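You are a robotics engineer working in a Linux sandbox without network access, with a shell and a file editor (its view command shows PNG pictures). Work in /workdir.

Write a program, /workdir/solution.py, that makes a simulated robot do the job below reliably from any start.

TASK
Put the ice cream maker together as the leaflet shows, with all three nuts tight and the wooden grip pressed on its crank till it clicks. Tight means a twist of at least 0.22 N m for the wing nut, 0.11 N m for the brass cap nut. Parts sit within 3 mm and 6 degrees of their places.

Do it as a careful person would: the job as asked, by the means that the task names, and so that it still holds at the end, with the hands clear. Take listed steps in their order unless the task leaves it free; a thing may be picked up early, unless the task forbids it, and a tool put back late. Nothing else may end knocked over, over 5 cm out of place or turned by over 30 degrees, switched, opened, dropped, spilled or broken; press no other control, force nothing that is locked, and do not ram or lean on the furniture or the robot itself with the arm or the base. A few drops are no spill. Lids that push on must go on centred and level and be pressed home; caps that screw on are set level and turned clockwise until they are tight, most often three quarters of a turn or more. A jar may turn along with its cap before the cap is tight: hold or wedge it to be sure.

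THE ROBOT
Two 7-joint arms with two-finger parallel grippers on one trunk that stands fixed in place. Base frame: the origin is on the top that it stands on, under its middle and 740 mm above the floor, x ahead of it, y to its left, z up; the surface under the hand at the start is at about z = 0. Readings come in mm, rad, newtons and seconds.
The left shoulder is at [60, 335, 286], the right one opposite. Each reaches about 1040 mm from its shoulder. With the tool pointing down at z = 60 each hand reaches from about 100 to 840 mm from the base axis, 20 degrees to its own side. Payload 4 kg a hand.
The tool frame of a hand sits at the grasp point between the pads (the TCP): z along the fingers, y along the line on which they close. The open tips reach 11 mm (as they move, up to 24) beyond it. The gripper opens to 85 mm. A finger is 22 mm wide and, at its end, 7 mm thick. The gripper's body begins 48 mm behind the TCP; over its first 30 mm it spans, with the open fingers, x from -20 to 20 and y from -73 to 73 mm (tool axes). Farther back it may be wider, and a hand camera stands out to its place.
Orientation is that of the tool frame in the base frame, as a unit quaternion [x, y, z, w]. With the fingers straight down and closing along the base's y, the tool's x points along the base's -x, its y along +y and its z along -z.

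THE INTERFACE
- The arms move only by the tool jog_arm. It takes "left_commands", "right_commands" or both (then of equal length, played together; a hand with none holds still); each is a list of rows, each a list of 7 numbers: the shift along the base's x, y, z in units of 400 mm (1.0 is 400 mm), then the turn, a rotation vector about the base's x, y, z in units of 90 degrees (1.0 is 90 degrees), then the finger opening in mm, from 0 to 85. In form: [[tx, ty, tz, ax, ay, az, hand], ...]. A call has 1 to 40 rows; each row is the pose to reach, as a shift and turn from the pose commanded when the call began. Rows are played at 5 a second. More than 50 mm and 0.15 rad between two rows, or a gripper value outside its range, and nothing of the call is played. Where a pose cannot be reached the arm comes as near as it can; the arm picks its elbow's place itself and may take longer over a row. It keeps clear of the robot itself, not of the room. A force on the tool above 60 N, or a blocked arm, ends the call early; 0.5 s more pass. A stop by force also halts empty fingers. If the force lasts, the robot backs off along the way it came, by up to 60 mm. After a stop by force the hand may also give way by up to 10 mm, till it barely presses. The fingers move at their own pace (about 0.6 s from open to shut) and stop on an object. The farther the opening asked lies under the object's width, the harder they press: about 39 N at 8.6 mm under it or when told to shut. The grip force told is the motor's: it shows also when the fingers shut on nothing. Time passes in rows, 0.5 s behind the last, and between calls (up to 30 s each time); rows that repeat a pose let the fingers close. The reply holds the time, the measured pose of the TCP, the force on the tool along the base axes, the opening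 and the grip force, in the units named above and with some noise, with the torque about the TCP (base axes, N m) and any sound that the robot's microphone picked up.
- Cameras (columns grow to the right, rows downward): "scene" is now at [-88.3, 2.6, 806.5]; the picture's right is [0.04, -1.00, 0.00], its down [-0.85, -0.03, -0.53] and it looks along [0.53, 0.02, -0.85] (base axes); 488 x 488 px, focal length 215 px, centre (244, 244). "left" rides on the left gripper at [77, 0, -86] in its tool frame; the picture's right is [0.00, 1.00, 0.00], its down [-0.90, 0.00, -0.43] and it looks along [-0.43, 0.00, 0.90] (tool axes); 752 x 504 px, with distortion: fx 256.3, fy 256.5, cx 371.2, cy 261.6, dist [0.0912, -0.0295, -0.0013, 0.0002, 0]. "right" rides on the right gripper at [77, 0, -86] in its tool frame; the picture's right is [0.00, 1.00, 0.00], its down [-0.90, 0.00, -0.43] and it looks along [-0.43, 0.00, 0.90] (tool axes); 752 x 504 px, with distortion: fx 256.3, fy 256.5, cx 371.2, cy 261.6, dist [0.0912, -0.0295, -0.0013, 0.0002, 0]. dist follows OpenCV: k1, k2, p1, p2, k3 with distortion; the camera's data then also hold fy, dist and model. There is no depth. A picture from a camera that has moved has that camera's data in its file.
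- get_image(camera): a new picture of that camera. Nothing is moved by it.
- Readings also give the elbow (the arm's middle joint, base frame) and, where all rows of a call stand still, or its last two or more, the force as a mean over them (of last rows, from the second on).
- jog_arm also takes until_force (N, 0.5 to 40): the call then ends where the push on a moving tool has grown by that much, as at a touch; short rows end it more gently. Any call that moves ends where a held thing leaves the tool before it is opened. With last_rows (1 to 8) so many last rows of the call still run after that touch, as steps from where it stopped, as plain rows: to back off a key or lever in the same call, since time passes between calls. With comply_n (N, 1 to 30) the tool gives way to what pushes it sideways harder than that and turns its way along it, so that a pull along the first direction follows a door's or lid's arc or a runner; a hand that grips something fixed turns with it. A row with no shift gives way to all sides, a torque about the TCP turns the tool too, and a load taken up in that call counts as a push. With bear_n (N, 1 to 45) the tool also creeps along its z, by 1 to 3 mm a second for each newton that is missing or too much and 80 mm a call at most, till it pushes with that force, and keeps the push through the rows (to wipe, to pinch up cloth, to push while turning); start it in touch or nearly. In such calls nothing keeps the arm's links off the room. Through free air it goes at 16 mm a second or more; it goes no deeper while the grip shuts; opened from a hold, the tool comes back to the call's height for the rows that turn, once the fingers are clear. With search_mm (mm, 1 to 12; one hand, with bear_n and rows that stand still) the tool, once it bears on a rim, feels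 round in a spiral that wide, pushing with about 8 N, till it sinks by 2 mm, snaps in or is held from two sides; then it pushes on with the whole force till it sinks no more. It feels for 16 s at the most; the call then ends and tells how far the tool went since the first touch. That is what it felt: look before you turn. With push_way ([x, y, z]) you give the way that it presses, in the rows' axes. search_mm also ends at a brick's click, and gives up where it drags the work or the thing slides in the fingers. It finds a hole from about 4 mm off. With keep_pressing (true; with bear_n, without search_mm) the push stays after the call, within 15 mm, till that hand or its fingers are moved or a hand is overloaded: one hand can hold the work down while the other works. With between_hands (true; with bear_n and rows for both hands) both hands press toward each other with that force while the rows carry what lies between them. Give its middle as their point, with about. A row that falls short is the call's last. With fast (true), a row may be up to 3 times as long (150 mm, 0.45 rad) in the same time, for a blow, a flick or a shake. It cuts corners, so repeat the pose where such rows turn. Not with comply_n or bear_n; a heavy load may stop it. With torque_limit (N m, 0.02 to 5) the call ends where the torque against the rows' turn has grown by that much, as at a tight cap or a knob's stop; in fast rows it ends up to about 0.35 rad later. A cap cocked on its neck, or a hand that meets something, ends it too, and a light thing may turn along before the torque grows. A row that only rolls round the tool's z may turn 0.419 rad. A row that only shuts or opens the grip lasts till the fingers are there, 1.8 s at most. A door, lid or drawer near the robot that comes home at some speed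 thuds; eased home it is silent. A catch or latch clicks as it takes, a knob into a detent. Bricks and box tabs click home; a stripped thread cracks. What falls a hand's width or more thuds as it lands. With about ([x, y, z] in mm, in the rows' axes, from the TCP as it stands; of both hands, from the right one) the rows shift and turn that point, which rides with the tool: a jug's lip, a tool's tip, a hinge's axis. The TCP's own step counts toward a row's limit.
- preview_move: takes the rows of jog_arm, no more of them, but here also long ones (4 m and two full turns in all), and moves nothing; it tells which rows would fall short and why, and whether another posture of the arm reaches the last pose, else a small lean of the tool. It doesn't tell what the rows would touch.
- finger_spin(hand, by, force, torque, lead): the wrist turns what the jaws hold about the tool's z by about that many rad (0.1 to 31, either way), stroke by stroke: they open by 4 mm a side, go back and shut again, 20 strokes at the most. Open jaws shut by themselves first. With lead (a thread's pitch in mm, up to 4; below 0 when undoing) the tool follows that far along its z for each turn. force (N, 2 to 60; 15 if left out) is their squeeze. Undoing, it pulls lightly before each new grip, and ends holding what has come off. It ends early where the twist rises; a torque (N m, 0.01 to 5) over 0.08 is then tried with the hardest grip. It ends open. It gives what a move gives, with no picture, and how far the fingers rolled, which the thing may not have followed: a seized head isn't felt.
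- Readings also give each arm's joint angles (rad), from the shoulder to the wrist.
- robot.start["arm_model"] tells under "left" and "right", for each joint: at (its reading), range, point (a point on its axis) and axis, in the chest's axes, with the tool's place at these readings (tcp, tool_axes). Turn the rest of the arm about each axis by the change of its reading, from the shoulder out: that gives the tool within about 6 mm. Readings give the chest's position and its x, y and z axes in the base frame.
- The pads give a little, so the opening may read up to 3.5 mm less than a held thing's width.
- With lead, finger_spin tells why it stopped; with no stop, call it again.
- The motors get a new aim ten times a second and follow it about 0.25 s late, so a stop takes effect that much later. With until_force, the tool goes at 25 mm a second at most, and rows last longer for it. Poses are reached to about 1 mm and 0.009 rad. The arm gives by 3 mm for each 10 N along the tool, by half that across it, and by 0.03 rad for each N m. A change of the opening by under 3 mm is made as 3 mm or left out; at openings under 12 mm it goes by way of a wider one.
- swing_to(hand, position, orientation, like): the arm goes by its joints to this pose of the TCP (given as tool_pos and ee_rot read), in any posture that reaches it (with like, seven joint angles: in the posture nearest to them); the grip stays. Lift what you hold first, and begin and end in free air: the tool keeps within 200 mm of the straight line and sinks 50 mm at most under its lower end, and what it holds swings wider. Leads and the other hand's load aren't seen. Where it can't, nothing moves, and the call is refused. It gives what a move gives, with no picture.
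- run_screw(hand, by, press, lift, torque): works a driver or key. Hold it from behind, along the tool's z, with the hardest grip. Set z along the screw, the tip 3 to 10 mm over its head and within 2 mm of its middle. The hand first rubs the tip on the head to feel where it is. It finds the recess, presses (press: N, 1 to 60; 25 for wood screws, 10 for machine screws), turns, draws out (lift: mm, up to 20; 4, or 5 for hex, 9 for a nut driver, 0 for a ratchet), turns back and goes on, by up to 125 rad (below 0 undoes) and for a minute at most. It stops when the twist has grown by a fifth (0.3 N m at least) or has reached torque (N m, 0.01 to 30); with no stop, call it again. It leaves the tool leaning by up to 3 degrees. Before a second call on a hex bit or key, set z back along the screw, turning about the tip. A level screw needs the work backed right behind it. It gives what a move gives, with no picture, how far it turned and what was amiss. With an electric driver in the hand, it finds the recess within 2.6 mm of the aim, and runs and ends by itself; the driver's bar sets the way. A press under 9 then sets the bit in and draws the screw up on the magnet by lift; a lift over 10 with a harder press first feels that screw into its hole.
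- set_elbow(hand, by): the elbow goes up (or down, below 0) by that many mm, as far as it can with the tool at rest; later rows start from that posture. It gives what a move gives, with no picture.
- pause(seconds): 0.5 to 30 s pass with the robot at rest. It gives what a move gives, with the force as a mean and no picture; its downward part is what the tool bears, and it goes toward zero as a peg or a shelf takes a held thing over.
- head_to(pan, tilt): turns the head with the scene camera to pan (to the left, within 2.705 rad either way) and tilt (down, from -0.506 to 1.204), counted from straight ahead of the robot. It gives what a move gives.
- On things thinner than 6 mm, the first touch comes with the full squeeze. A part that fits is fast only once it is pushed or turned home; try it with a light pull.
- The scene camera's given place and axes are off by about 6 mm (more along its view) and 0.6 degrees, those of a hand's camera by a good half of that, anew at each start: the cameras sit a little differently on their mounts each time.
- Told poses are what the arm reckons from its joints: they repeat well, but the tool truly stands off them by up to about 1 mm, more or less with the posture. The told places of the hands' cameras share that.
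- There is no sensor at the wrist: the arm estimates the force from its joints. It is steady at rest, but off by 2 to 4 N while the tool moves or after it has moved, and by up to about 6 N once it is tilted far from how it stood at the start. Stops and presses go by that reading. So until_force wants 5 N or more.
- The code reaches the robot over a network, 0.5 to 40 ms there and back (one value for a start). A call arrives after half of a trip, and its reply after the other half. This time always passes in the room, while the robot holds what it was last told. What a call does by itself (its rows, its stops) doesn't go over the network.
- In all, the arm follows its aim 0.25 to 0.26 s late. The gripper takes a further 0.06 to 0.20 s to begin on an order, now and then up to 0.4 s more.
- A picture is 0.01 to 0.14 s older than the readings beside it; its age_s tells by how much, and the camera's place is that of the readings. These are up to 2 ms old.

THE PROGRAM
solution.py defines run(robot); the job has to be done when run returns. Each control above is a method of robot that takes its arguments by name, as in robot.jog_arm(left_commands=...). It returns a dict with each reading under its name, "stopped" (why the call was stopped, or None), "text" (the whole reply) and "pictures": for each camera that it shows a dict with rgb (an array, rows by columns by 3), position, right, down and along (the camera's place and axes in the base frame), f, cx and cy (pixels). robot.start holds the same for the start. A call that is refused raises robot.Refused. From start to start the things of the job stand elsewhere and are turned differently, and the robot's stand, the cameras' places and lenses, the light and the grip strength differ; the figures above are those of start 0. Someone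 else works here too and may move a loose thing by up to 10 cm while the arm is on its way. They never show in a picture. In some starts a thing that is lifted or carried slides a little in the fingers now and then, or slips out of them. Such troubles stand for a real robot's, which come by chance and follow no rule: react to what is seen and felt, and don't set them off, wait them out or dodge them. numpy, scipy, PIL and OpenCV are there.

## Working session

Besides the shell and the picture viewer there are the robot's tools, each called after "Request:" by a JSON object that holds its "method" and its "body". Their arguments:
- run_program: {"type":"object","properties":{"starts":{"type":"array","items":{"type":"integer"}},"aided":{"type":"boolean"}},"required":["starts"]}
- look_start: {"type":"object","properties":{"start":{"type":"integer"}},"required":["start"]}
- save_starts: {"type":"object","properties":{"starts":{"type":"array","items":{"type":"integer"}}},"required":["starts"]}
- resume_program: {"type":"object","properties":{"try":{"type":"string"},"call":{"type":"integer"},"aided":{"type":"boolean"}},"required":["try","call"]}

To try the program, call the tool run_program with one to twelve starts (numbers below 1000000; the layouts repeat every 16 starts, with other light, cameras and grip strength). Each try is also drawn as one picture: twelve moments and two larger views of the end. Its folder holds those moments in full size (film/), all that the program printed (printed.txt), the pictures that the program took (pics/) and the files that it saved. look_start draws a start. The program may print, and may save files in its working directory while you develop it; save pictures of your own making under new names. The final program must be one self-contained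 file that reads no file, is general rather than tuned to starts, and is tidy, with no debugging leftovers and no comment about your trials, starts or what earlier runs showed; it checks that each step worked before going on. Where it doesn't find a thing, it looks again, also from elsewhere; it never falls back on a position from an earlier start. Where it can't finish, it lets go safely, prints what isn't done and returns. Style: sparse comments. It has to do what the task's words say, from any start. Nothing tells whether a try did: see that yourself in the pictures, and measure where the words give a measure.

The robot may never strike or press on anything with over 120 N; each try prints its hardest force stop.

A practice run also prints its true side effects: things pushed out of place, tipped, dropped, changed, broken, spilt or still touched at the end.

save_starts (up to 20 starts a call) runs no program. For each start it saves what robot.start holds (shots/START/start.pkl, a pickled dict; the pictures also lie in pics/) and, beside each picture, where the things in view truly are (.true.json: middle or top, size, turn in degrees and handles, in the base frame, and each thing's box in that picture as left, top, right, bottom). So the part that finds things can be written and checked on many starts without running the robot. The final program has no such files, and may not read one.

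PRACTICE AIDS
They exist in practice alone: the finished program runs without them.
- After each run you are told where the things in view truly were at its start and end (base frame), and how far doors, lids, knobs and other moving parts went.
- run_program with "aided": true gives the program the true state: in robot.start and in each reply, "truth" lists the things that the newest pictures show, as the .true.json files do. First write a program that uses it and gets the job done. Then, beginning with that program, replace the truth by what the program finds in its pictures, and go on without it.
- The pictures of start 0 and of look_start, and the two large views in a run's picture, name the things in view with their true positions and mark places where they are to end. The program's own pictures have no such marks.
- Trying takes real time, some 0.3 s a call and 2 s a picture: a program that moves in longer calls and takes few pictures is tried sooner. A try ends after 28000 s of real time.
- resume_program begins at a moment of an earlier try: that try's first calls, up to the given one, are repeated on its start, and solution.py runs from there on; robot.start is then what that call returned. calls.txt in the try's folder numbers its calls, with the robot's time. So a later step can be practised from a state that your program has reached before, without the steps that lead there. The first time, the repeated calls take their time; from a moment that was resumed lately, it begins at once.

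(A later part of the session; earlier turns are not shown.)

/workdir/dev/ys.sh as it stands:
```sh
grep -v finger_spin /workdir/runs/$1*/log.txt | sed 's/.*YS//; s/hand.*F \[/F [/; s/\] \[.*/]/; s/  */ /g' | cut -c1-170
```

```bash
cd /workdir; for s in 129 131 133 134 136; do echo == $s; awk '/DROP/{d=$0; print; n=0; want=1; next} want && /study/ && !/pail/ {print; if(++n==2) want=0} want && /TRUTH/{print}' runs/059_start$s/log.txt | sed 's/  */ /g' | cut -c1-150; done; python3 - <<'E'
import pickle,numpy as np
for s in (131,136,133):
    t=pickle.load(open(f'/workdir/runs/059_start{s}/state_s0.pkl','rb'))['table']; print(s,t.round(2).tolist())
E
```

```text
== 129
 59 185s DROP can [177.6 24. 149.4] z[-0.032 0.067 0.997] yaw 7.7
 62 188s TRUTH can [([171.0, 19.0, 81.0], 15.0, 0, [8.0, 153.0])]
101 288s study can -> [1] [171.1 19.1 8.2] z[0.004 0.002 1. ] yaw 5.0 like 0.85 
104 298s study can -> [2] [170.7 18.9 8.3] z[0.005 0.002 1. ] yaw 5.0 like 0.85 0.87 
155 385s DROP dasher [441.2 33.8 81.5] z[-0.978 -0.21 -0.005] yaw -78.2
158 390s TRUTH dasher [([310.0, 57.0, 36.0], 118.0, 90, [-25.0, 97.0])]
197 503s study dasher -> [1] [401.4 105.4 35.4] z[-0.888 -0.46 0.011] yaw -63.5 like 0.78 
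200 512s study dasher -> [2] [400.9 105.8 35.3] z[-0.884 -0.468 -0.004] yaw -61.8 like 0.78 0.74 
348 797s DROP wing nut [ 759.9 -192.7 121.2] z[-0.735 0.617 -0.283] yaw -126.7
351 800s TRUTH wing nut [([787.0, -281.0, 8.0], -107.0, 90, [0.0, 17.0]), ([759.0, -184.0, 20.0], -131.0, 0, [8.0, 32.0])]
392 916s study wing nut -> [1] [ 760. -183.3 8. ] z[ 0. -0. 1.] yaw 48.9 like 0.83 
396 926s study wing nut -> [2] [ 759.8 -183.4 8. ] z[ 0. -0. 1.] yaw 49.0 like 0.81 0.50 (2.0s)
715 1708s DROP crank [ 640.8 -278.5 151.3] z[-0.544 -0.447 0.71 ] yaw 130.3
718 1712s TRUTH crank [([714.0, -232.0, 18.0], 114.0, 90, [5.0, 31.0])]
757 1817s study crank -> [1] [ 710.7 -268.5 20.6] z[ 0.912 0.388 -0.131] yaw 113.1 like 0.84 
760 1826s study crank -> [2] [ 711.6 -268.3 19.7] z[0.916 0.401 0.017] yaw 113.6 like 0.81 0.57 
881 2036s DROP cap nut [646.4 -88.8 132.5] z[-0.814 -0.267 0.515] yaw -13.7
884 2039s TRUTH cap nut [([658.0, -90.0, 20.0], 169.0, 86, [7.0, 32.0])]
923 2156s study cap nut -> [1] [649.4 -86.6 19.8] z[ 0.978 -0.193 0.086] yaw -96.3 like 0.67 
928 2166s study cap nut -> [2] [648.9 -87.8 19.9] z[ 0.986 -0.168 0. ] yaw -99.7 like 0.64 0.81 (1.7s)
== 131
146 330s DROP lid [ 472.2 -263. 131.8] z[-0.016 -0.329 0.944] yaw 1.7
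149 334s TRUTH lid [([473.0, -264.0, 21.0], 163.0, 0, [8.0, 34.0])]
189 430s study lid -> [1] [ 472.2 -264.1 8. ] z[0. 0. 1.] yaw -0.5 like 0.94 
193 439s study lid -> [2] [ 471.9 -263.9 8.1] z[-0.001 -0.003 1. ] yaw -0.5 like 0.94 0.82 
287 607s DROP wing nut [638.6 -66.2 88. ] z[-0.776 -0.615 -0.139] yaw -49.0
290 610s TRUTH wing nut [([963.0, 563.0, -732.0], -83.0, 90, [-740.0, -723.0]), ([542.0, -58.0, 9.0], -152.0, 125, [-5.0, 22.0])]
331 731s study wing nut -> () [ 679.7 -561.5 21.9] z[ 0.699 -0.136 -0.702] yaw 80.4 like 0.09 (5.3s)
455 1112s study wing nut -> () [ 676.7 -572.7 17.4] z[ 0.727 -0.094 -0.68 ] yaw 83.1 like 0.13 (5.9s)
== 133
 55 166s DROP can [259.5 183. 109.3] z[ 0.034 -0.072 0.997] yaw 156.4
 58 170s TRUTH can [([255.0, 184.0, 81.0], -96.0, 0, [8.0, 153.0])]
 97 271s study can -> [1] [256.4 183.8 8.1] z[-0.001 0.001 1. ] yaw 6.5 like 0.84 
100 282s study can -> [2] [256.1 183.5 8.1] z[-0. 0.001 1. ] yaw 6.5 like 0.86 0.91 
154 399s DROP dasher [216.2 352.1 193.2] z[-0.84 0.462 -0.285] yaw -148.2
157 402s TRUTH dasher [([150.0, 379.0, 32.0], -132.0, 97, [-41.0, 105.0])]
199 506s study dasher -> [1] [216.7 300.4 44.4] z[-0.643 0.757 -0.117] yaw -131.9 like 0.81 
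202 510s study dasher -> [2] [217. 300.4 44.7] z[-0.646 0.754 -0.12 ] yaw -131.4 like 0.81 0.71 
674 1644s DROP crank [ 656. -123.3 154.5] z[-0.523 -0.485 0.701] yaw 133.9
677 1647s TRUTH crank [([740.0, -135.0, 26.0], 101.0, 0, [8.0, 44.0])]
716 1755s study crank -> [1] [ 746. -168. 8.] z[0. 0. 1.] yaw 101.2 like 0.87 
719 1764s study crank -> [2] [ 746.1 -167.2 8. ] z[ 0.001 -0.002 1. ] yaw 101.3 like 0.88 0.81 
784 1892s DROP cap nut [492.2 154.3 129. ] z[0.737 0.46 0.495] yaw -170.4
787 1895s TRUTH cap nut [([537.0, 127.0, 12.0], -91.0, 86, [-6.0, 29.0])]
827 2003s study cap nut -> [1] [547.6 125.6 11.9] z[-0.997 0.081 0. ] yaw -94.6 like 0.57 
832 2013s study cap nut -> [2] [547.3 125.4 11.8] z[-0.99 0.107 0.095] yaw -96.1 like 0.58 0.84 (1.8s)
1001 2531s DROP grip [815. -20.7 78.7] z[-0.461 0.828 0.319] yaw -156.1
1004 2535s TRUTH grip [([827.0, 51.0, -728.0], -133.0, 86, [-745.0, -711.0])]
1046 2668s study grip -> () [ 685.1 -261.9 12.4] z[-0.611 0.788 0.082] yaw -142.2 like 0.46 (3.3s)
1075 2752s study grip -> () [300.8 110.3 8.9] z[-0.677 -0.691 0.254] yaw -44.5 like 0.11 (2.9s)
== 134
 56 159s DROP can [237.3 139.7 110.6] z[-0.026 0.086 0.996] yaw -175.2
 59 162s TRUTH can [([241.0, 140.0, 81.0], -93.0, 0, [8.0, 153.0])]
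 99 286s study can -> [1] [240.7 140. 8.2] z[0.003 0.001 1. ] yaw -120.2 like 0.92 
104 298s study can -> [2] [240.8 139.8 8.2] z[ 0.005 -0. 1. ] yaw -120.2 like 0.92 0.88 
283 664s DROP frame [ 718.7 -187.5 132. ] z[ 0.167 -0.201 0.965] yaw 44.9
286 667s TRUTH frame [([714.0, -183.0, 26.0], -153.0, 91, [5.0, 48.0])]
324 771s study frame -> [1] [ 702. -178.7 35.6] z[ 0.45 -0.893 0. ] yaw 26.8 like 0.93 (1.5s)
327 781s study frame -> [2] [ 711.3 -174.5 35.6] z[ 0.448 -0.894 0. ] yaw 26.6 like 0.80 0.90 
804 1938s DROP crank [683.8 -94.3 114.3] z[-0.524 -0.479 0.704] yaw 133.8
807 1941s TRUTH crank [([676.0, -126.0, 26.0], 119.0, 0, [8.0, 44.0])]
846 2063s study crank -> [1] [ 692.9 -155.2 8. ] z[0. 0. 1.] yaw 118.9 like 0.87 
849 2070s study crank -> [2] [ 692.3 -154.1 8. ] z[ 0.001 -0.001 1. ] yaw 118.9 like 0.84 0.76 
909 2176s DROP cap nut [ 748.6 -315. 139.3] z[-0.163 0.853 0.496] yaw 5.8
912 2179s TRUTH cap nut [([790.0, -294.0, 12.0], -31.0, 146, [-5.0, 28.0])]
952 2283s study cap nut -> [1] [ 792.7 -292.4 0. ] z[0. 0. 1.] yaw 0.8 like 0.81 
957 2296s study cap nut -> [2] [ 792.5 -292.4 0. ] z[0. 0. 1.] yaw 0.8 like 0.80 0.67 (1.7s)
1505 3616s DROP grip [613.6 109.8 174.2] z[ 0.1 -0.959 -0.267] yaw 5.6
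1508 3620s TRUTH grip [([612.0, 65.0, 12.0], 26.0, 86, [-5.0, 29.0])]
1546 3725s study grip -> [1] [609.5 88.6 10. ] z[ 0.111 -0.99 0.087] yaw 6.4 like 0.87 
1551 3735s study grip -> [2] [608.9 88.7 10. ] z[ 0.119 -0.989 0.087] yaw 6.9 like 0.87 0.77 (1.8s)
== 136
181 412s DROP lid [ 540.5 -186.1 163.1] z[ 0.159 -0.307 0.938] yaw -0.2
184 416s TRUTH lid [([540.0, -182.0, 21.0], -113.0, 0, [8.0, 34.0])]
224 510s study lid -> [1] [ 539.3 -182.5 8. ] z[0. 0. 1.] yaw -0.6 like 0.95 
229 522s study lid -> [2] [ 538.8 -182.4 8.1] z[-0.001 -0.002 1. ] yaw -0.6 like 0.95 0.88 
328 701s DROP wing nut [650.6 140.7 94.8] z[-0.677 -0.665 -0.316] yaw -42.9
331 704s TRUTH wing nut [([425.0, 129.0, 8.0], 155.0, 90, [0.0, 17.0]), ([612.0, 87.0, -732.0], -6.0, 90, [-740.0, -723.0])]
678 1776s study wing nut -> () [ 967. -269. 20.1] z[ 0.088 -0.775 -0.625] yaw 7.6 like 0.24 (6.0s)
748 1978s TRUTH [('pail', 382.0, -28.0, 104.0, 135.0, 0), ('can', 381.0, -28.0, 89.0, -62.0, 0), ('lid', 380.0, -29.0, 166.0, 30.0, 0), ('frame', 381.
131 [[-0.71, 0.71, -311.13], [0.71, 0.71, -417.19], [-0.71, -0.71, -395.98], [0.71, -0.71, -883.88]]
136 [[-0.71, 0.71, -304.06], [0.71, 0.71, -565.69], [-0.71, -0.71, -247.49], [0.71, -0.71, -883.88]]
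133 [[-0.71, -0.71, -247.49], [0.71, -0.71, -890.95], [-0.71, 0.71, -304.06], [0.71, 0.71, -565.69]]
```

```bash
cd /workdir && wc -l src/*.py && cat dev/build.sh && cat dev/mk.py
```

```text
   108 src/a_math.py
   138 src/b_shape.py
   322 src/c_view.py
   116 src/d_arm.py
   255 src/e_parts.py
   168 src/f_find.py
   299 src/g_hand.py
   246 src/h_cell.py
   231 src/i_plan.py
   189 src/j_carry.py
   221 src/k_fit.py
   214 src/l_job.py
  2507 total
#!/bin/sh
cd /workdir; cat src/*.py "$@" > solution.py; python3 -m py_compile solution.py
"""mk.py [-r run tag] files... : builds a dev solution.py (src + harness + files)"""
import sys, glob, base64, pickle, py_compile
a = sys.argv[1:]; head = 'STATE, CALL0 = None, 0\n'
if a and a[0] == '-r':
    b = open(f'/workdir/runs/{a[1]}/state_{a[2]}.pkl', 'rb').read(); n = pickle.loads(b)['call']
    head = f'STATE, CALL0 = {base64.b64encode(b)!r}, {n}\nTAG0 = {a[2]!r}\n'; print('resume', a[1], 'call', n); a = a[3:]
else: head += 'TAG0 = None\n'
s = ''.join(open(f).read() for f in sorted(glob.glob('/workdir/src/*.py'))) + '\n' + head + ''.join(open(f).read() for f in ['/workdir/dev/harness.py', *a])
open('/workdir/solution.py', 'w').write(s); py_compile.compile('/workdir/solution.py', doraise=True)
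```

```bash
cd /workdir && cat src/l_job.py src/k_fit.py
```

```text
# ---------------------------------------------------------------- the job

class Job(Fitter):
    """The leaflet's steps."""

    def take_stock(self):
        for hand in self.hands:
            hand.move(up(hand.tool, max(365 - hand.tool[2, 3], 0)), within=12)
        views = self.survey([thing for thing in self.things if thing not in self.boards]) + self.examine(self.pail)
        label = np.array([(30 * np.sin(a), 93 * np.cos(a / 3), z) for a, z in grid([-0.8, 0, 0.8], [65, 80, 95])])
        sides, plain = [self.pail.T, self.pail.T @ upright(0, np.pi)], []
        for T in sides:
            X = apply(T, label)
            shown = [sample(view.colour("pail"), view.project(X[view.shows(X, self.occluders(self.pail))]))
                     for view in views if unit(view.eye - X.mean(0)) @ T[:3, 1] > 0.15]
            plain.append(np.mean(np.concatenate([[0.5], *shown])))
        self.pail.T = sides[np.argmin(plain)]

    def centre_dasher(self, within):
        self.dasher.T = upright([*within.middle[:2], FOOT_Z], heading(self.dasher.T[:3, 0]))

    def put_can(self):
        hand, goal, _ = self.present(self.can, PAIL_MARKS)
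        self.release(hand, self.feed(hand, goal, 20, 0, round_about(1.5)))

    def put_dasher(self):
        hand, goal, view = self.present(self.dasher, PAIL_MARKS)
        self.locate(self.can, view)
        goal = centred(goal, self.can.middle)
        self.feed(hand, goal, 145, 115, round_about(2.5), step=3)
        self.feed(hand, goal, 115, 20, round_about(1.5)[:1], step=5)
        self.release(hand, self.feed(hand, goal, 18, 0, round_about(1.5)))
        self.centre_dasher(self.can)

    def put_lid(self):
        hand, goal, view = self.present(self.lid, np.r_[ring(15, SHAFT_TOP, 8), ring(55, RIM_Z, 12)])
        self.locate(self.can, view)
        self.centre_dasher(self.can)
        # The dasher leans in the can until the lid has taken its shaft.
        self.locate(self.dasher, view)
        shaft_top = apply(self.dasher.T, (SHAFT_TOP - FOOT_Z) * EZ)
        self.centre_dasher(self.can)
        self.feed(hand, centred(goal, shaft_top), 80, 48, round_about(2.2)[:7], step=2)
        goal = centred(goal, self.can.middle)
        self.feed(hand, goal, 14, 2, round_about(1.2))
        hand.press(18)
        if hand.part[2, 3] > LID_Z + 4:
            raise Trouble("the lid does not go home")
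        self.release(hand, goal)
        self.centre_dasher(self.lid)

    def put_frame(self):
        hand, goal, view = self.present(self.frame, LUG_MARKS)
        self.locate(self.lid, view)
        self.feed(hand, centred(goal, self.lid.middle), 52, 41, round_about(1.5))
        self.release(hand, self.feed(hand, goal, 39, 0, round_about(0.8, 0.3 * DEG)))

    def put_nut(self, nut):
        top, radius = (STUD_TOP, STUD_END) if nut.kind is wing_kind else (SHAFT_TOP, SHAFT_END)
        hand, goal, view = self.present(nut, ring(20, top, 12))
        goal = centred(goal, pin_top(view, np.r_[goal[:2, 3], top], radius, 4))
        self.release(hand, self.feed(hand, goal, 11, 0, round_about(1.0), step=1))

    def fit_wing_nut(self, nut):
        if not nut.built_in:
            self.put_nut(nut)
        hand = self.straddle(nut, self.hands)
        self.screw(hand, nut)
        hand.withdraw(50)
        self.confirm(nut, hand.look())

    def put_crank(self):
        hand, goal, view = self.present(self.crank, ring(20, CRANK_Z, 12))
        goal = centred(goal, pin_top(view, apply(self.pail.T, SHAFT_TOP * EZ), SHAFT_END, 4))
        self.feed(hand, self.feed(hand, goal, 28, 19, round_about(1.2)), 16, 0, round_about(0.6, 11 * DEG))
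        hand.move(turned(hand.tool, rotvec_of(goal @ inverse(hand.part)) * EZ, hand.part[:3, 3]), within=1)
        self.release(hand, goal)
        self.crank.T = upright(goal[:3, 3], heading(self.crank.T[:3, 0]))

    def fit_cap(self):
        if not self.cap.built_in:
            self.put_nut(self.cap)
        holder, angles, posture = self.bracing()
        hand = self.straddle(self.cap, [holder.other])
        holder.jaws(30)
        holder.travel(posture)
        self.locate_crank(holder.look())
        holder.move(back(self.cage(*angles), 30), within=1.5)
        if holder.line(self.cage(*angles), step=4, rest=2, until_force=8):
            raise Trouble("the fingers do not get round the crank's pin")
        holder.jaws(0)
        if holder.width < 4:
            raise Trouble("the crank's pin is not between the fingers")
        # Held level and pulled, the crank keeps the shaft's square in the middle of its play till the nut clamps it.
        droop = min(2.5 * (self.cap.T[2, 3] - THREADS[cap_kind].home), 8)
        grasp, self.crank.T = inverse(self.crank.T) @ holder.tool, self.seats(self.crank)[0]
        holder.line(self.crank.T @ shifted(grasp, [4, 0, droop]), step=3, rest=2)
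        self.screw(hand, self.cap, enough=1)
        holder.jaws(15)
        self.screw(hand, self.cap)
        hand.withdraw(50)
        holder.withdraw(30)
        self.confirm(self.cap, hand.look())

    def put_grip(self):
        hand, goal, view = self.present(self.grip, ring(25, CRANK_Z + PIN_TOP, 12))
        if not self.locate(self.crank, view):
            raise Trouble("the crank is not to be seen")
        goal = centred(goal, pin_top(view, apply(self.crank.T, [PIN_X, 0, PIN_TOP]), PIN_END, 3))
        self.release(hand, self.feed(hand, goal, 34, 1.5, round_about(1.2), step=1.2))

    def fit_grip(self):
        if not self.grip.built_in:
            self.sounds = ""
            self.put_grip()
        hand, tool = self.hover(self.grip, GRIP.points[:, 2].max() + tip_reach(0), 0, self.hands)
        hand.move(up(tool, 10), within=1.5)
        hand.line(up(tool, -4), step=1.5, until_force=6)
        for force in (20, 26, 33):
            hand.press(force)
            if "snap" in self.sounds or "click" in self.sounds:
                break
        else:
            raise Trouble("the grip has not clicked")
        hand.line(back(hand.tool, STAND_OFF), step=15)
        hand.jaws(60)
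        self.confirm(self.grip, hand.look())

    def aim_crank(self):
        """Turns the crank by its grip till it points to the pail's label."""
        if not self.grip.built_in:
            self.fit_grip()
        pinch = grip_kind.pinches[0]
        for _ in range(4):
            hand, tool = self.hover(self.grip, pinch.point[2] - pinch.depth + tip_reach(pinch.width), 46, self.hands)
            view = hand.look()
            self.find_pail(view)
            self.confirm(self.grip, view)
            miss = self.pail.T[:3, 0] * -apply(inverse(self.pail.T), self.grip.middle)[0]
            if norm(miss) < PIN_X * 2.5 * DEG:
                return
            tool = centred(tool, self.grip.middle)
            hand.move(up(tool, 28), within=1.5)
            hand.ease(tool, step=3)
            hand.jaws(0)
            hand.line(shifted(tool, miss), step=2, rest=2, until_force=12)
            self.grip.T = centred(self.grip.T, hand.tool[:3, 3])
            self.crank.T = self.seats(self.crank)[0]
            hand.withdraw(46)
        raise Trouble("the crank does not stay where it is turned")

    def free(self, hand, anyhow=False):
        """Gets the hand empty and out of whatever it was in."""
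        if hand.held is not None:
            hand.line(up(hand.tool, 15), step=5)
            self.check_hold(hand)
            thing, T, hanging = hand.held, hand.part, [-hand.hold[2, :3]] * anyhow
            if norm((T[:3, 3] - self.pail.middle)[:2]) < 150:
                hand.line(up(hand.tool, max(260 - thing.kind.lowest(T), 0)), step=8)
            spots = [poses[np.argsort(costs)] for poses, _, costs in self.stopovers(thing, T, more=hanging)]
            self.set_down(hand, np.concatenate(spots or [np.zeros((0, 4, 4))]))
        elif not hand.swing_clear(hand.q, hand.q, self.obstacles(), 20):
            hand.jaws(hand.width + 15)
            hand.line(back(hand.tool, 50), step=10)

    def tidy_up(self, last):
        """Frees the hands; at the last also parks them, and lowers a part that cannot be carried off."""
        for hand in self.hands:
            for attempt in range(3):
                try:
                    if last and attempt == 2 and hand.held is not None:
                        hand.line(up(hand.tool, -hand.held.kind.lowest(hand.part) - 2), step=3, until_force=7)
                        self.let_go(hand)
                    self.free(hand, anyhow=attempt > 0)
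                    if last:
                        hand.park()
                    break
                except Exception as trouble:
                    print(f"Trouble in freeing the {hand.side} hand: {trouble}")

    def steps(self):
        wing_nuts = [(f"tightening wing nut {k + 1}", functools.partial(self.fit_wing_nut, nut))
                     for k, nut in enumerate(self.wing_nuts)]
        return [("finding the parts", self.take_stock), ("putting the can in", self.put_can),
                ("putting the dasher in", self.put_dasher), ("pressing the lid on", self.put_lid),
                ("putting the frame on", self.put_frame), *wing_nuts, ("putting the crank on", self.put_crank),
                ("tightening the cap nut", self.fit_cap), ("pressing the grip on", self.fit_grip),
                ("turning the crank to the label", self.aim_crank)]

    def manage(self, name, step):
        """Tries a step a few times; tells whether it worked."""
        for attempt in range(6):
            try:
                if attempt and self.pail.T is not None:
                    self.find_pail(self.examine(self.pail)[-1])
                step()
                return True
            except Exception as trouble:
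                print(f"Trouble in {name}: {trouble}")
                self.tidy_up(last=False)
        return False

    def assemble(self):
        steps = self.steps()
        while steps and self.manage(*steps[0]):
            steps.pop(0)
        self.tidy_up(last=True)
        print("Not done: " + ", ".join(name for name, _ in steps) if steps else "The ice cream maker is put together.")


def run(robot):
    Job(robot).assemble()


# ---------------------------------------------------------------- working on the machine

# The room that a hand takes up while it turns the cap nut.
SWEEP = Shape([lathe((28, 214), (28, 240), sides=16), lathe((28, 235), (55, 255), (55, 320), sides=16),
               lathe((103, 315), (103, 420), sides=16)])


LUG_MARKS = np.r_[grid([-124, -100, 100, 124], [-16, 16], [LUG_Z]), grid([-STUD_X, STUD_X], [-4, 4], [STUD_TOP])]
PAIL_MARKS = np.r_[LUG_MARKS, ring(100, RIM_Z, 16)]


def swings(most, step):
    return [upright(0, yaw * DEG) for yaw in range(-most, most + 1, step)]


# How far a part of the machine can be turned from its noted pose.
PLAY = {pail_kind: swings(8, 1),
        dasher_kind: [pose(R=axes(aside + (SHAFT_TOP - FOOT_Z) * EZ, EX)) for aside in spread(16, 4)],
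        frame_kind: swings(8, 1), wing_kind: swings(42, 6),
        crank_kind: [T @ pose(R=turn(droop * DEG * EY)) for T in swings(18, 2) for droop in (0, 4, 7.5)]}


def pin_top(view, point, radius, within):
    """The middle of a pin's bright round end, which lies near the point and at its height."""
    places, ways = point + spread(within, 0.25), ring(1, 0, 16)
    light = np.exp(view.tones[..., 2])
    inner, outer = (sample(light, view.project(places[:, None] + r * ways)).mean(1) for r in (radius - 0.6, radius + 0.6))
    return places[np.argmax(inner - 0.4 * outer)]


def round_about(step, twist=0.0):
    """Shifts and turns with which to try again, the smallest first."""
    shifts = np.r_[[0 * EZ], ring(step, 0, 6)[[0, 3, 1, 4, 2, 5]], ring(2 * step, 0, 10)]
    return np.c_[shifts, np.outer(np.resize([0, 1, -1, 2, -2], len(shifts)) * twist, EZ)]


def centred(T, point):
    return pose([*point[:2], T[2, 3]], T)


class Fitter(Carrier):
    """Brings parts to the machine, feeds them in and checks on them."""

    def sight(self, hand, X):
        """Moves so that the camera looks down on these points of the machine past the held part."""
        A, obstacles = hand.tool, self.obstacles()
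        camera = A @ hand.mount
        ahead, over = unit(camera[:3, 2] * [1, 1, 0]), (X.mean(0) - camera[:3, 3]) * [1, 1, 0]
        options = []
        for along, across, rise in grid([0, 35, -35, -75, -130, -200, -280], [0, -45, 45, -75, 75], [0, 50]):
            T = shifted(A, over + along * ahead + across * np.cross(EZ, ahead) + rise * EZ)
            view = hand.view_from(T)
            shown = view.shows(X, [(hand.held.kind.shape, T @ hand.hold)]) & view.inside(view.project(X), 25)
            options.append((gap(A, T)[0] / 1000 + between(view.eye - X.mean(0), EZ) - 3 * shown.mean(), T))
        for _, T in sorted(options, key=lambda option: option[0]):
            q = hand.arm.follow(hand.q, T)
            if q is not None and hand.line_clear(A, T, obstacles) and hand.links_clear(q, obstacles):
                hand.line(T)
                break
        view = self.check_hold(hand)
        self.find_pail(view)
        return view

    def find_pail(self, view):
        before = self.pail.T
        if not self.follow(self.pail, [view]) and not self.seek(self.pail, [view], self.pail.middle):
            raise Trouble("the pail is not where it was")
        self.settle(self.pail, [view])
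        # Only the lugs tell the pail's heading.
        if view.shows(apply(self.pail.T, LUG_MARKS), self.occluders(self.pail)).mean() < 0.25:
            self.shift(self.pail, pose(self.pail.T[:3, 3], before))
        elif not self.frame.built_in:
            self.locate(self.pail, view)
        if self.frame.built_in and self.locate(self.frame, view):
            seen = self.frame.T
            self.shift(self.pail, upright(seen[:3, 3] * [1, 1, 0], heading(seen[:3, 0])))
            self.frame.T = seen

    def locate(self, thing, view):
        """Fits a built-in part, whose height is known, to the view; tells whether it shows there."""
        shape, others = thing.kind.shape, self.occluders(thing)
        starts = thing.T @ PLAY.get(thing.kind, [np.eye(4)])
        T = max((slide(shape, start, [view], spread(4, 0.6), others, 0.7) for start in starts), key=lambda fit: fit[0])[1]
        T = refine(shape, T, [view], near(T, np.array([1, 1, 0.1]), np.array([0.003, 0.003, 0.04])), others, (2, 1.5))
        if support(shape, T, [view], others) < SEEN:
            return False
        self.shift(thing, T)
        return True

    def present(self, thing, marks):
        """Brings the part over its seat and looks at the marks, which are counted from under the seat.

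        Gives the hand, the seat and the view.
        """
        hand, rise = self.fetch(thing), SEATS[thing.kind].rise
        for _ in range(3):
            before, hold = self.pail.T, hand.hold
            goal = self.bring(hand, self.seats(thing), rise)
            view = self.sight(hand, apply(centred(before, goal[:3, 3]), marks))
            far, angle = gap(before, self.pail.T)
            if not hand.sure:
                raise Trouble(f"the {thing.kind.name} is not to be made out in the fingers")
            if far + STUD_X * angle < 12 and gap(hold, hand.hold)[1] < 6 * DEG:
                return hand, self.pail.T @ inverse(before) @ goal, view
        raise Trouble("things do not stay in their places")

    def feed(self, hand, goal, start, end, tries, step=1.5):
        """Lowers the held part from start to end above the goal, trying round about while it is stopped short."""
        over = up(goal, max(start, hand.part[2, 3] - goal[2, 3]))
        if gap(over, hand.part)[0] > 4:
            hand.move(over @ inverse(hand.hold), step=25)
        for count, offset in enumerate(tries):
            aim = moved_by(goal, offset)
            if count % 3 == 1:
                self.check_hold(hand)
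            hand.ease(up(aim, start) @ inverse(hand.hold))
            hand.move(up(aim, start) @ inverse(hand.hold), step=15, within=1)
            hand.line(up(aim, end - 3) @ inverse(hand.hold), step=step, rest=2, until_force=7)
            self.feel_hold(hand)
            height = hand.part[2, 3] - goal[2, 3]
            if height < end + 2.5:
                return aim
            hand.line(up(hand.tool, start - height), step=8)
        raise Trouble(f"the {hand.held.kind.name} does not go in")

    def release(self, hand, goal):
        """Lets go of a part that is in its seat, and sees that it stays there."""
        thing, T = hand.held, hand.part
        self.let_go(hand)
        thing.T, thing.built_in = thing.kind.twin(centred(goal, T[:3, 3]), T), True
        self.confirm(thing, hand.look())

    def confirm(self, thing, view):
        views = [view]
        while not self.locate(thing, views[-1]):
            if len(views) == 3:
                thing.T, thing.built_in = None, False
                raise Trouble(f"the {thing.kind.name} is not in its place")
            views.append(self.look_at(thing, views))
            self.find_pail(views[-1])

    def hover(self, thing, height, opening, hands):
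        """Brings a hand over a built-in part; gives the hand and its pose with the TCP at that height on the part."""
        def above(yaw):
            return tool_down(apply(thing.T, height * EZ), heading(thing.T[:3, 0]) + yaw)

        options = []
        for hand, yaw in itertools.product(hands, np.arange(0, 360, 180 if thing.kind.folds else 30) * DEG):
            cost = hand.arm.postures(above(yaw))[1]
            if len(cost) and is_clear(*carried(hand_balls(opening), above(yaw)), self.obstacles(thing)):
                options.append((cost[0] + np.dot(gap(above(yaw), hand.tool), [0.003, 0.2]), hand, yaw))
        for _, hand, yaw in sorted(options, key=lambda option: option[0]):
            hand.other.park()
            if hand.reach(up(above(yaw), STAND_OFF)):
                hand.jaws(opening)
                self.confirm(thing, hand.look())
                if gap(up(above(yaw), STAND_OFF), hand.tool)[0] > 12:
                    return self.hover(thing, height, opening, hands)
                return hand, above(yaw)
        raise Trouble(f"no way to get at the {thing.kind.name}")

    def straddle(self, nut, hands):
        """Lowers open fingers round a nut on its thread."""
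        pinch = nut.kind.pinches[0]
        hand, tool = self.hover(nut, pinch.point[2] - pinch.depth + tip_reach(pinch.width), 46, hands)
        hand.move(up(tool, 28), within=1.5)
        if hand.line(tool, step=3, rest=2, until_force=8):
            raise Trouble(f"the fingers do not get round the {nut.kind.name}")
        return hand

    def screw(self, hand, nut, enough=3):
        """Turns the straddled nut until the twist has stopped it so often, or twice with next to no turn."""
        thread, stops, rolled = THREADS[nut.kind], 0, 0.0
        height = hand.tool[2, 3] - nut.T[2, 3]
        while stops < min(enough, 2 + (rolled > 0.2)):
            if nut.T[2, 3] < thread.home - 3 * thread.pitch:
                nut.T = up(nut.T, thread.home - nut.T[2, 3])
                raise Trouble(f"the {nut.kind.name} turns without getting tight")
            # Round wings, the fingers go back wide open and by just half a turn.
            if nut.kind.folds and hand.roll_room < 2.4:
                hand.jaws(50)
                hand.roll(-np.pi)
            stroke = min(hand.roll_room - 0.9, np.pi) if nut.kind.folds else 4 * np.pi
            place = [*nut.T[:2, 3], max(nut.T[2, 3], thread.home) + height]
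            hand.move(tool_down(place, heading(-hand.tool[:3, 0])), within=1.5)
            rolled, stopped = hand.spin(by=stroke, force=thread.squeeze, torque=thread.torque, lead=thread.pitch)
            nut.T = up(nut.T @ upright(0, -rolled), -thread.pitch * rolled / (2 * np.pi))
            stops = stops + 1 if stopped else 0
        if nut.T[2, 3] > thread.home + 2 * thread.pitch:
            raise Trouble(f"the {nut.kind.name} is stuck above its seat")
        nut.T = up(nut.T, thread.home - nut.T[2, 3])

    def locate_crank(self, view):
        """Notes the crank as level, for it droops only till the cap nut clamps it."""
        found = self.locate(self.crank, view)
        self.crank.T = upright(apply(self.pail.T, CRANK_Z * EZ), heading(self.crank.T[:3, 0]))
        return found

    def cage(self, aside, lean):
        """The tool's pose with the crank's pin between its fingers, which come from outside."""
        pin = apply(self.crank.T, [PIN_X, 0, PIN_TOP - 10])
        return back(tool_down(pin, heading(-self.crank.T[:3, 0]) + aside, lean), 15)

    def bracing(self):
        """How to hold the crank while the other hand is over the cap nut: hand, angles and posture."""
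        obstacles = self.obstacles(self.crank)
        options = []
        for hand, angles in itertools.product(self.hands, grid(np.arange(-60, 61, 15) * DEG, np.array([55, 65, 75]) * DEG)):
            T = self.cage(*angles)
            strain = (hand.arm.strain(T[None, :3, 3], T[None, :3, 2])
                      + hand.other.arm.strain(self.cap.T[None, :3, 3], -EZ[None]))
            options.append((strain[0] + angles[0] ** 2 + 2 * hand.outward * T[1, 2], hand, angles, T))
        for cost, hand, angles, T in sorted(options, key=lambda option: option[0]):
            balls = carried(hand_balls(30), [T, back(T, 40)])
            if np.isfinite(cost) and is_clear(*balls, [*obstacles, (SWEEP, self.pail.T)], 3):
                found = hand.posture_for(T, obstacles, ([back(T, STAND_OFF)],))
                if found:
                    return hand, angles, found[1]
        raise Trouble("no way to hold the crank")
```

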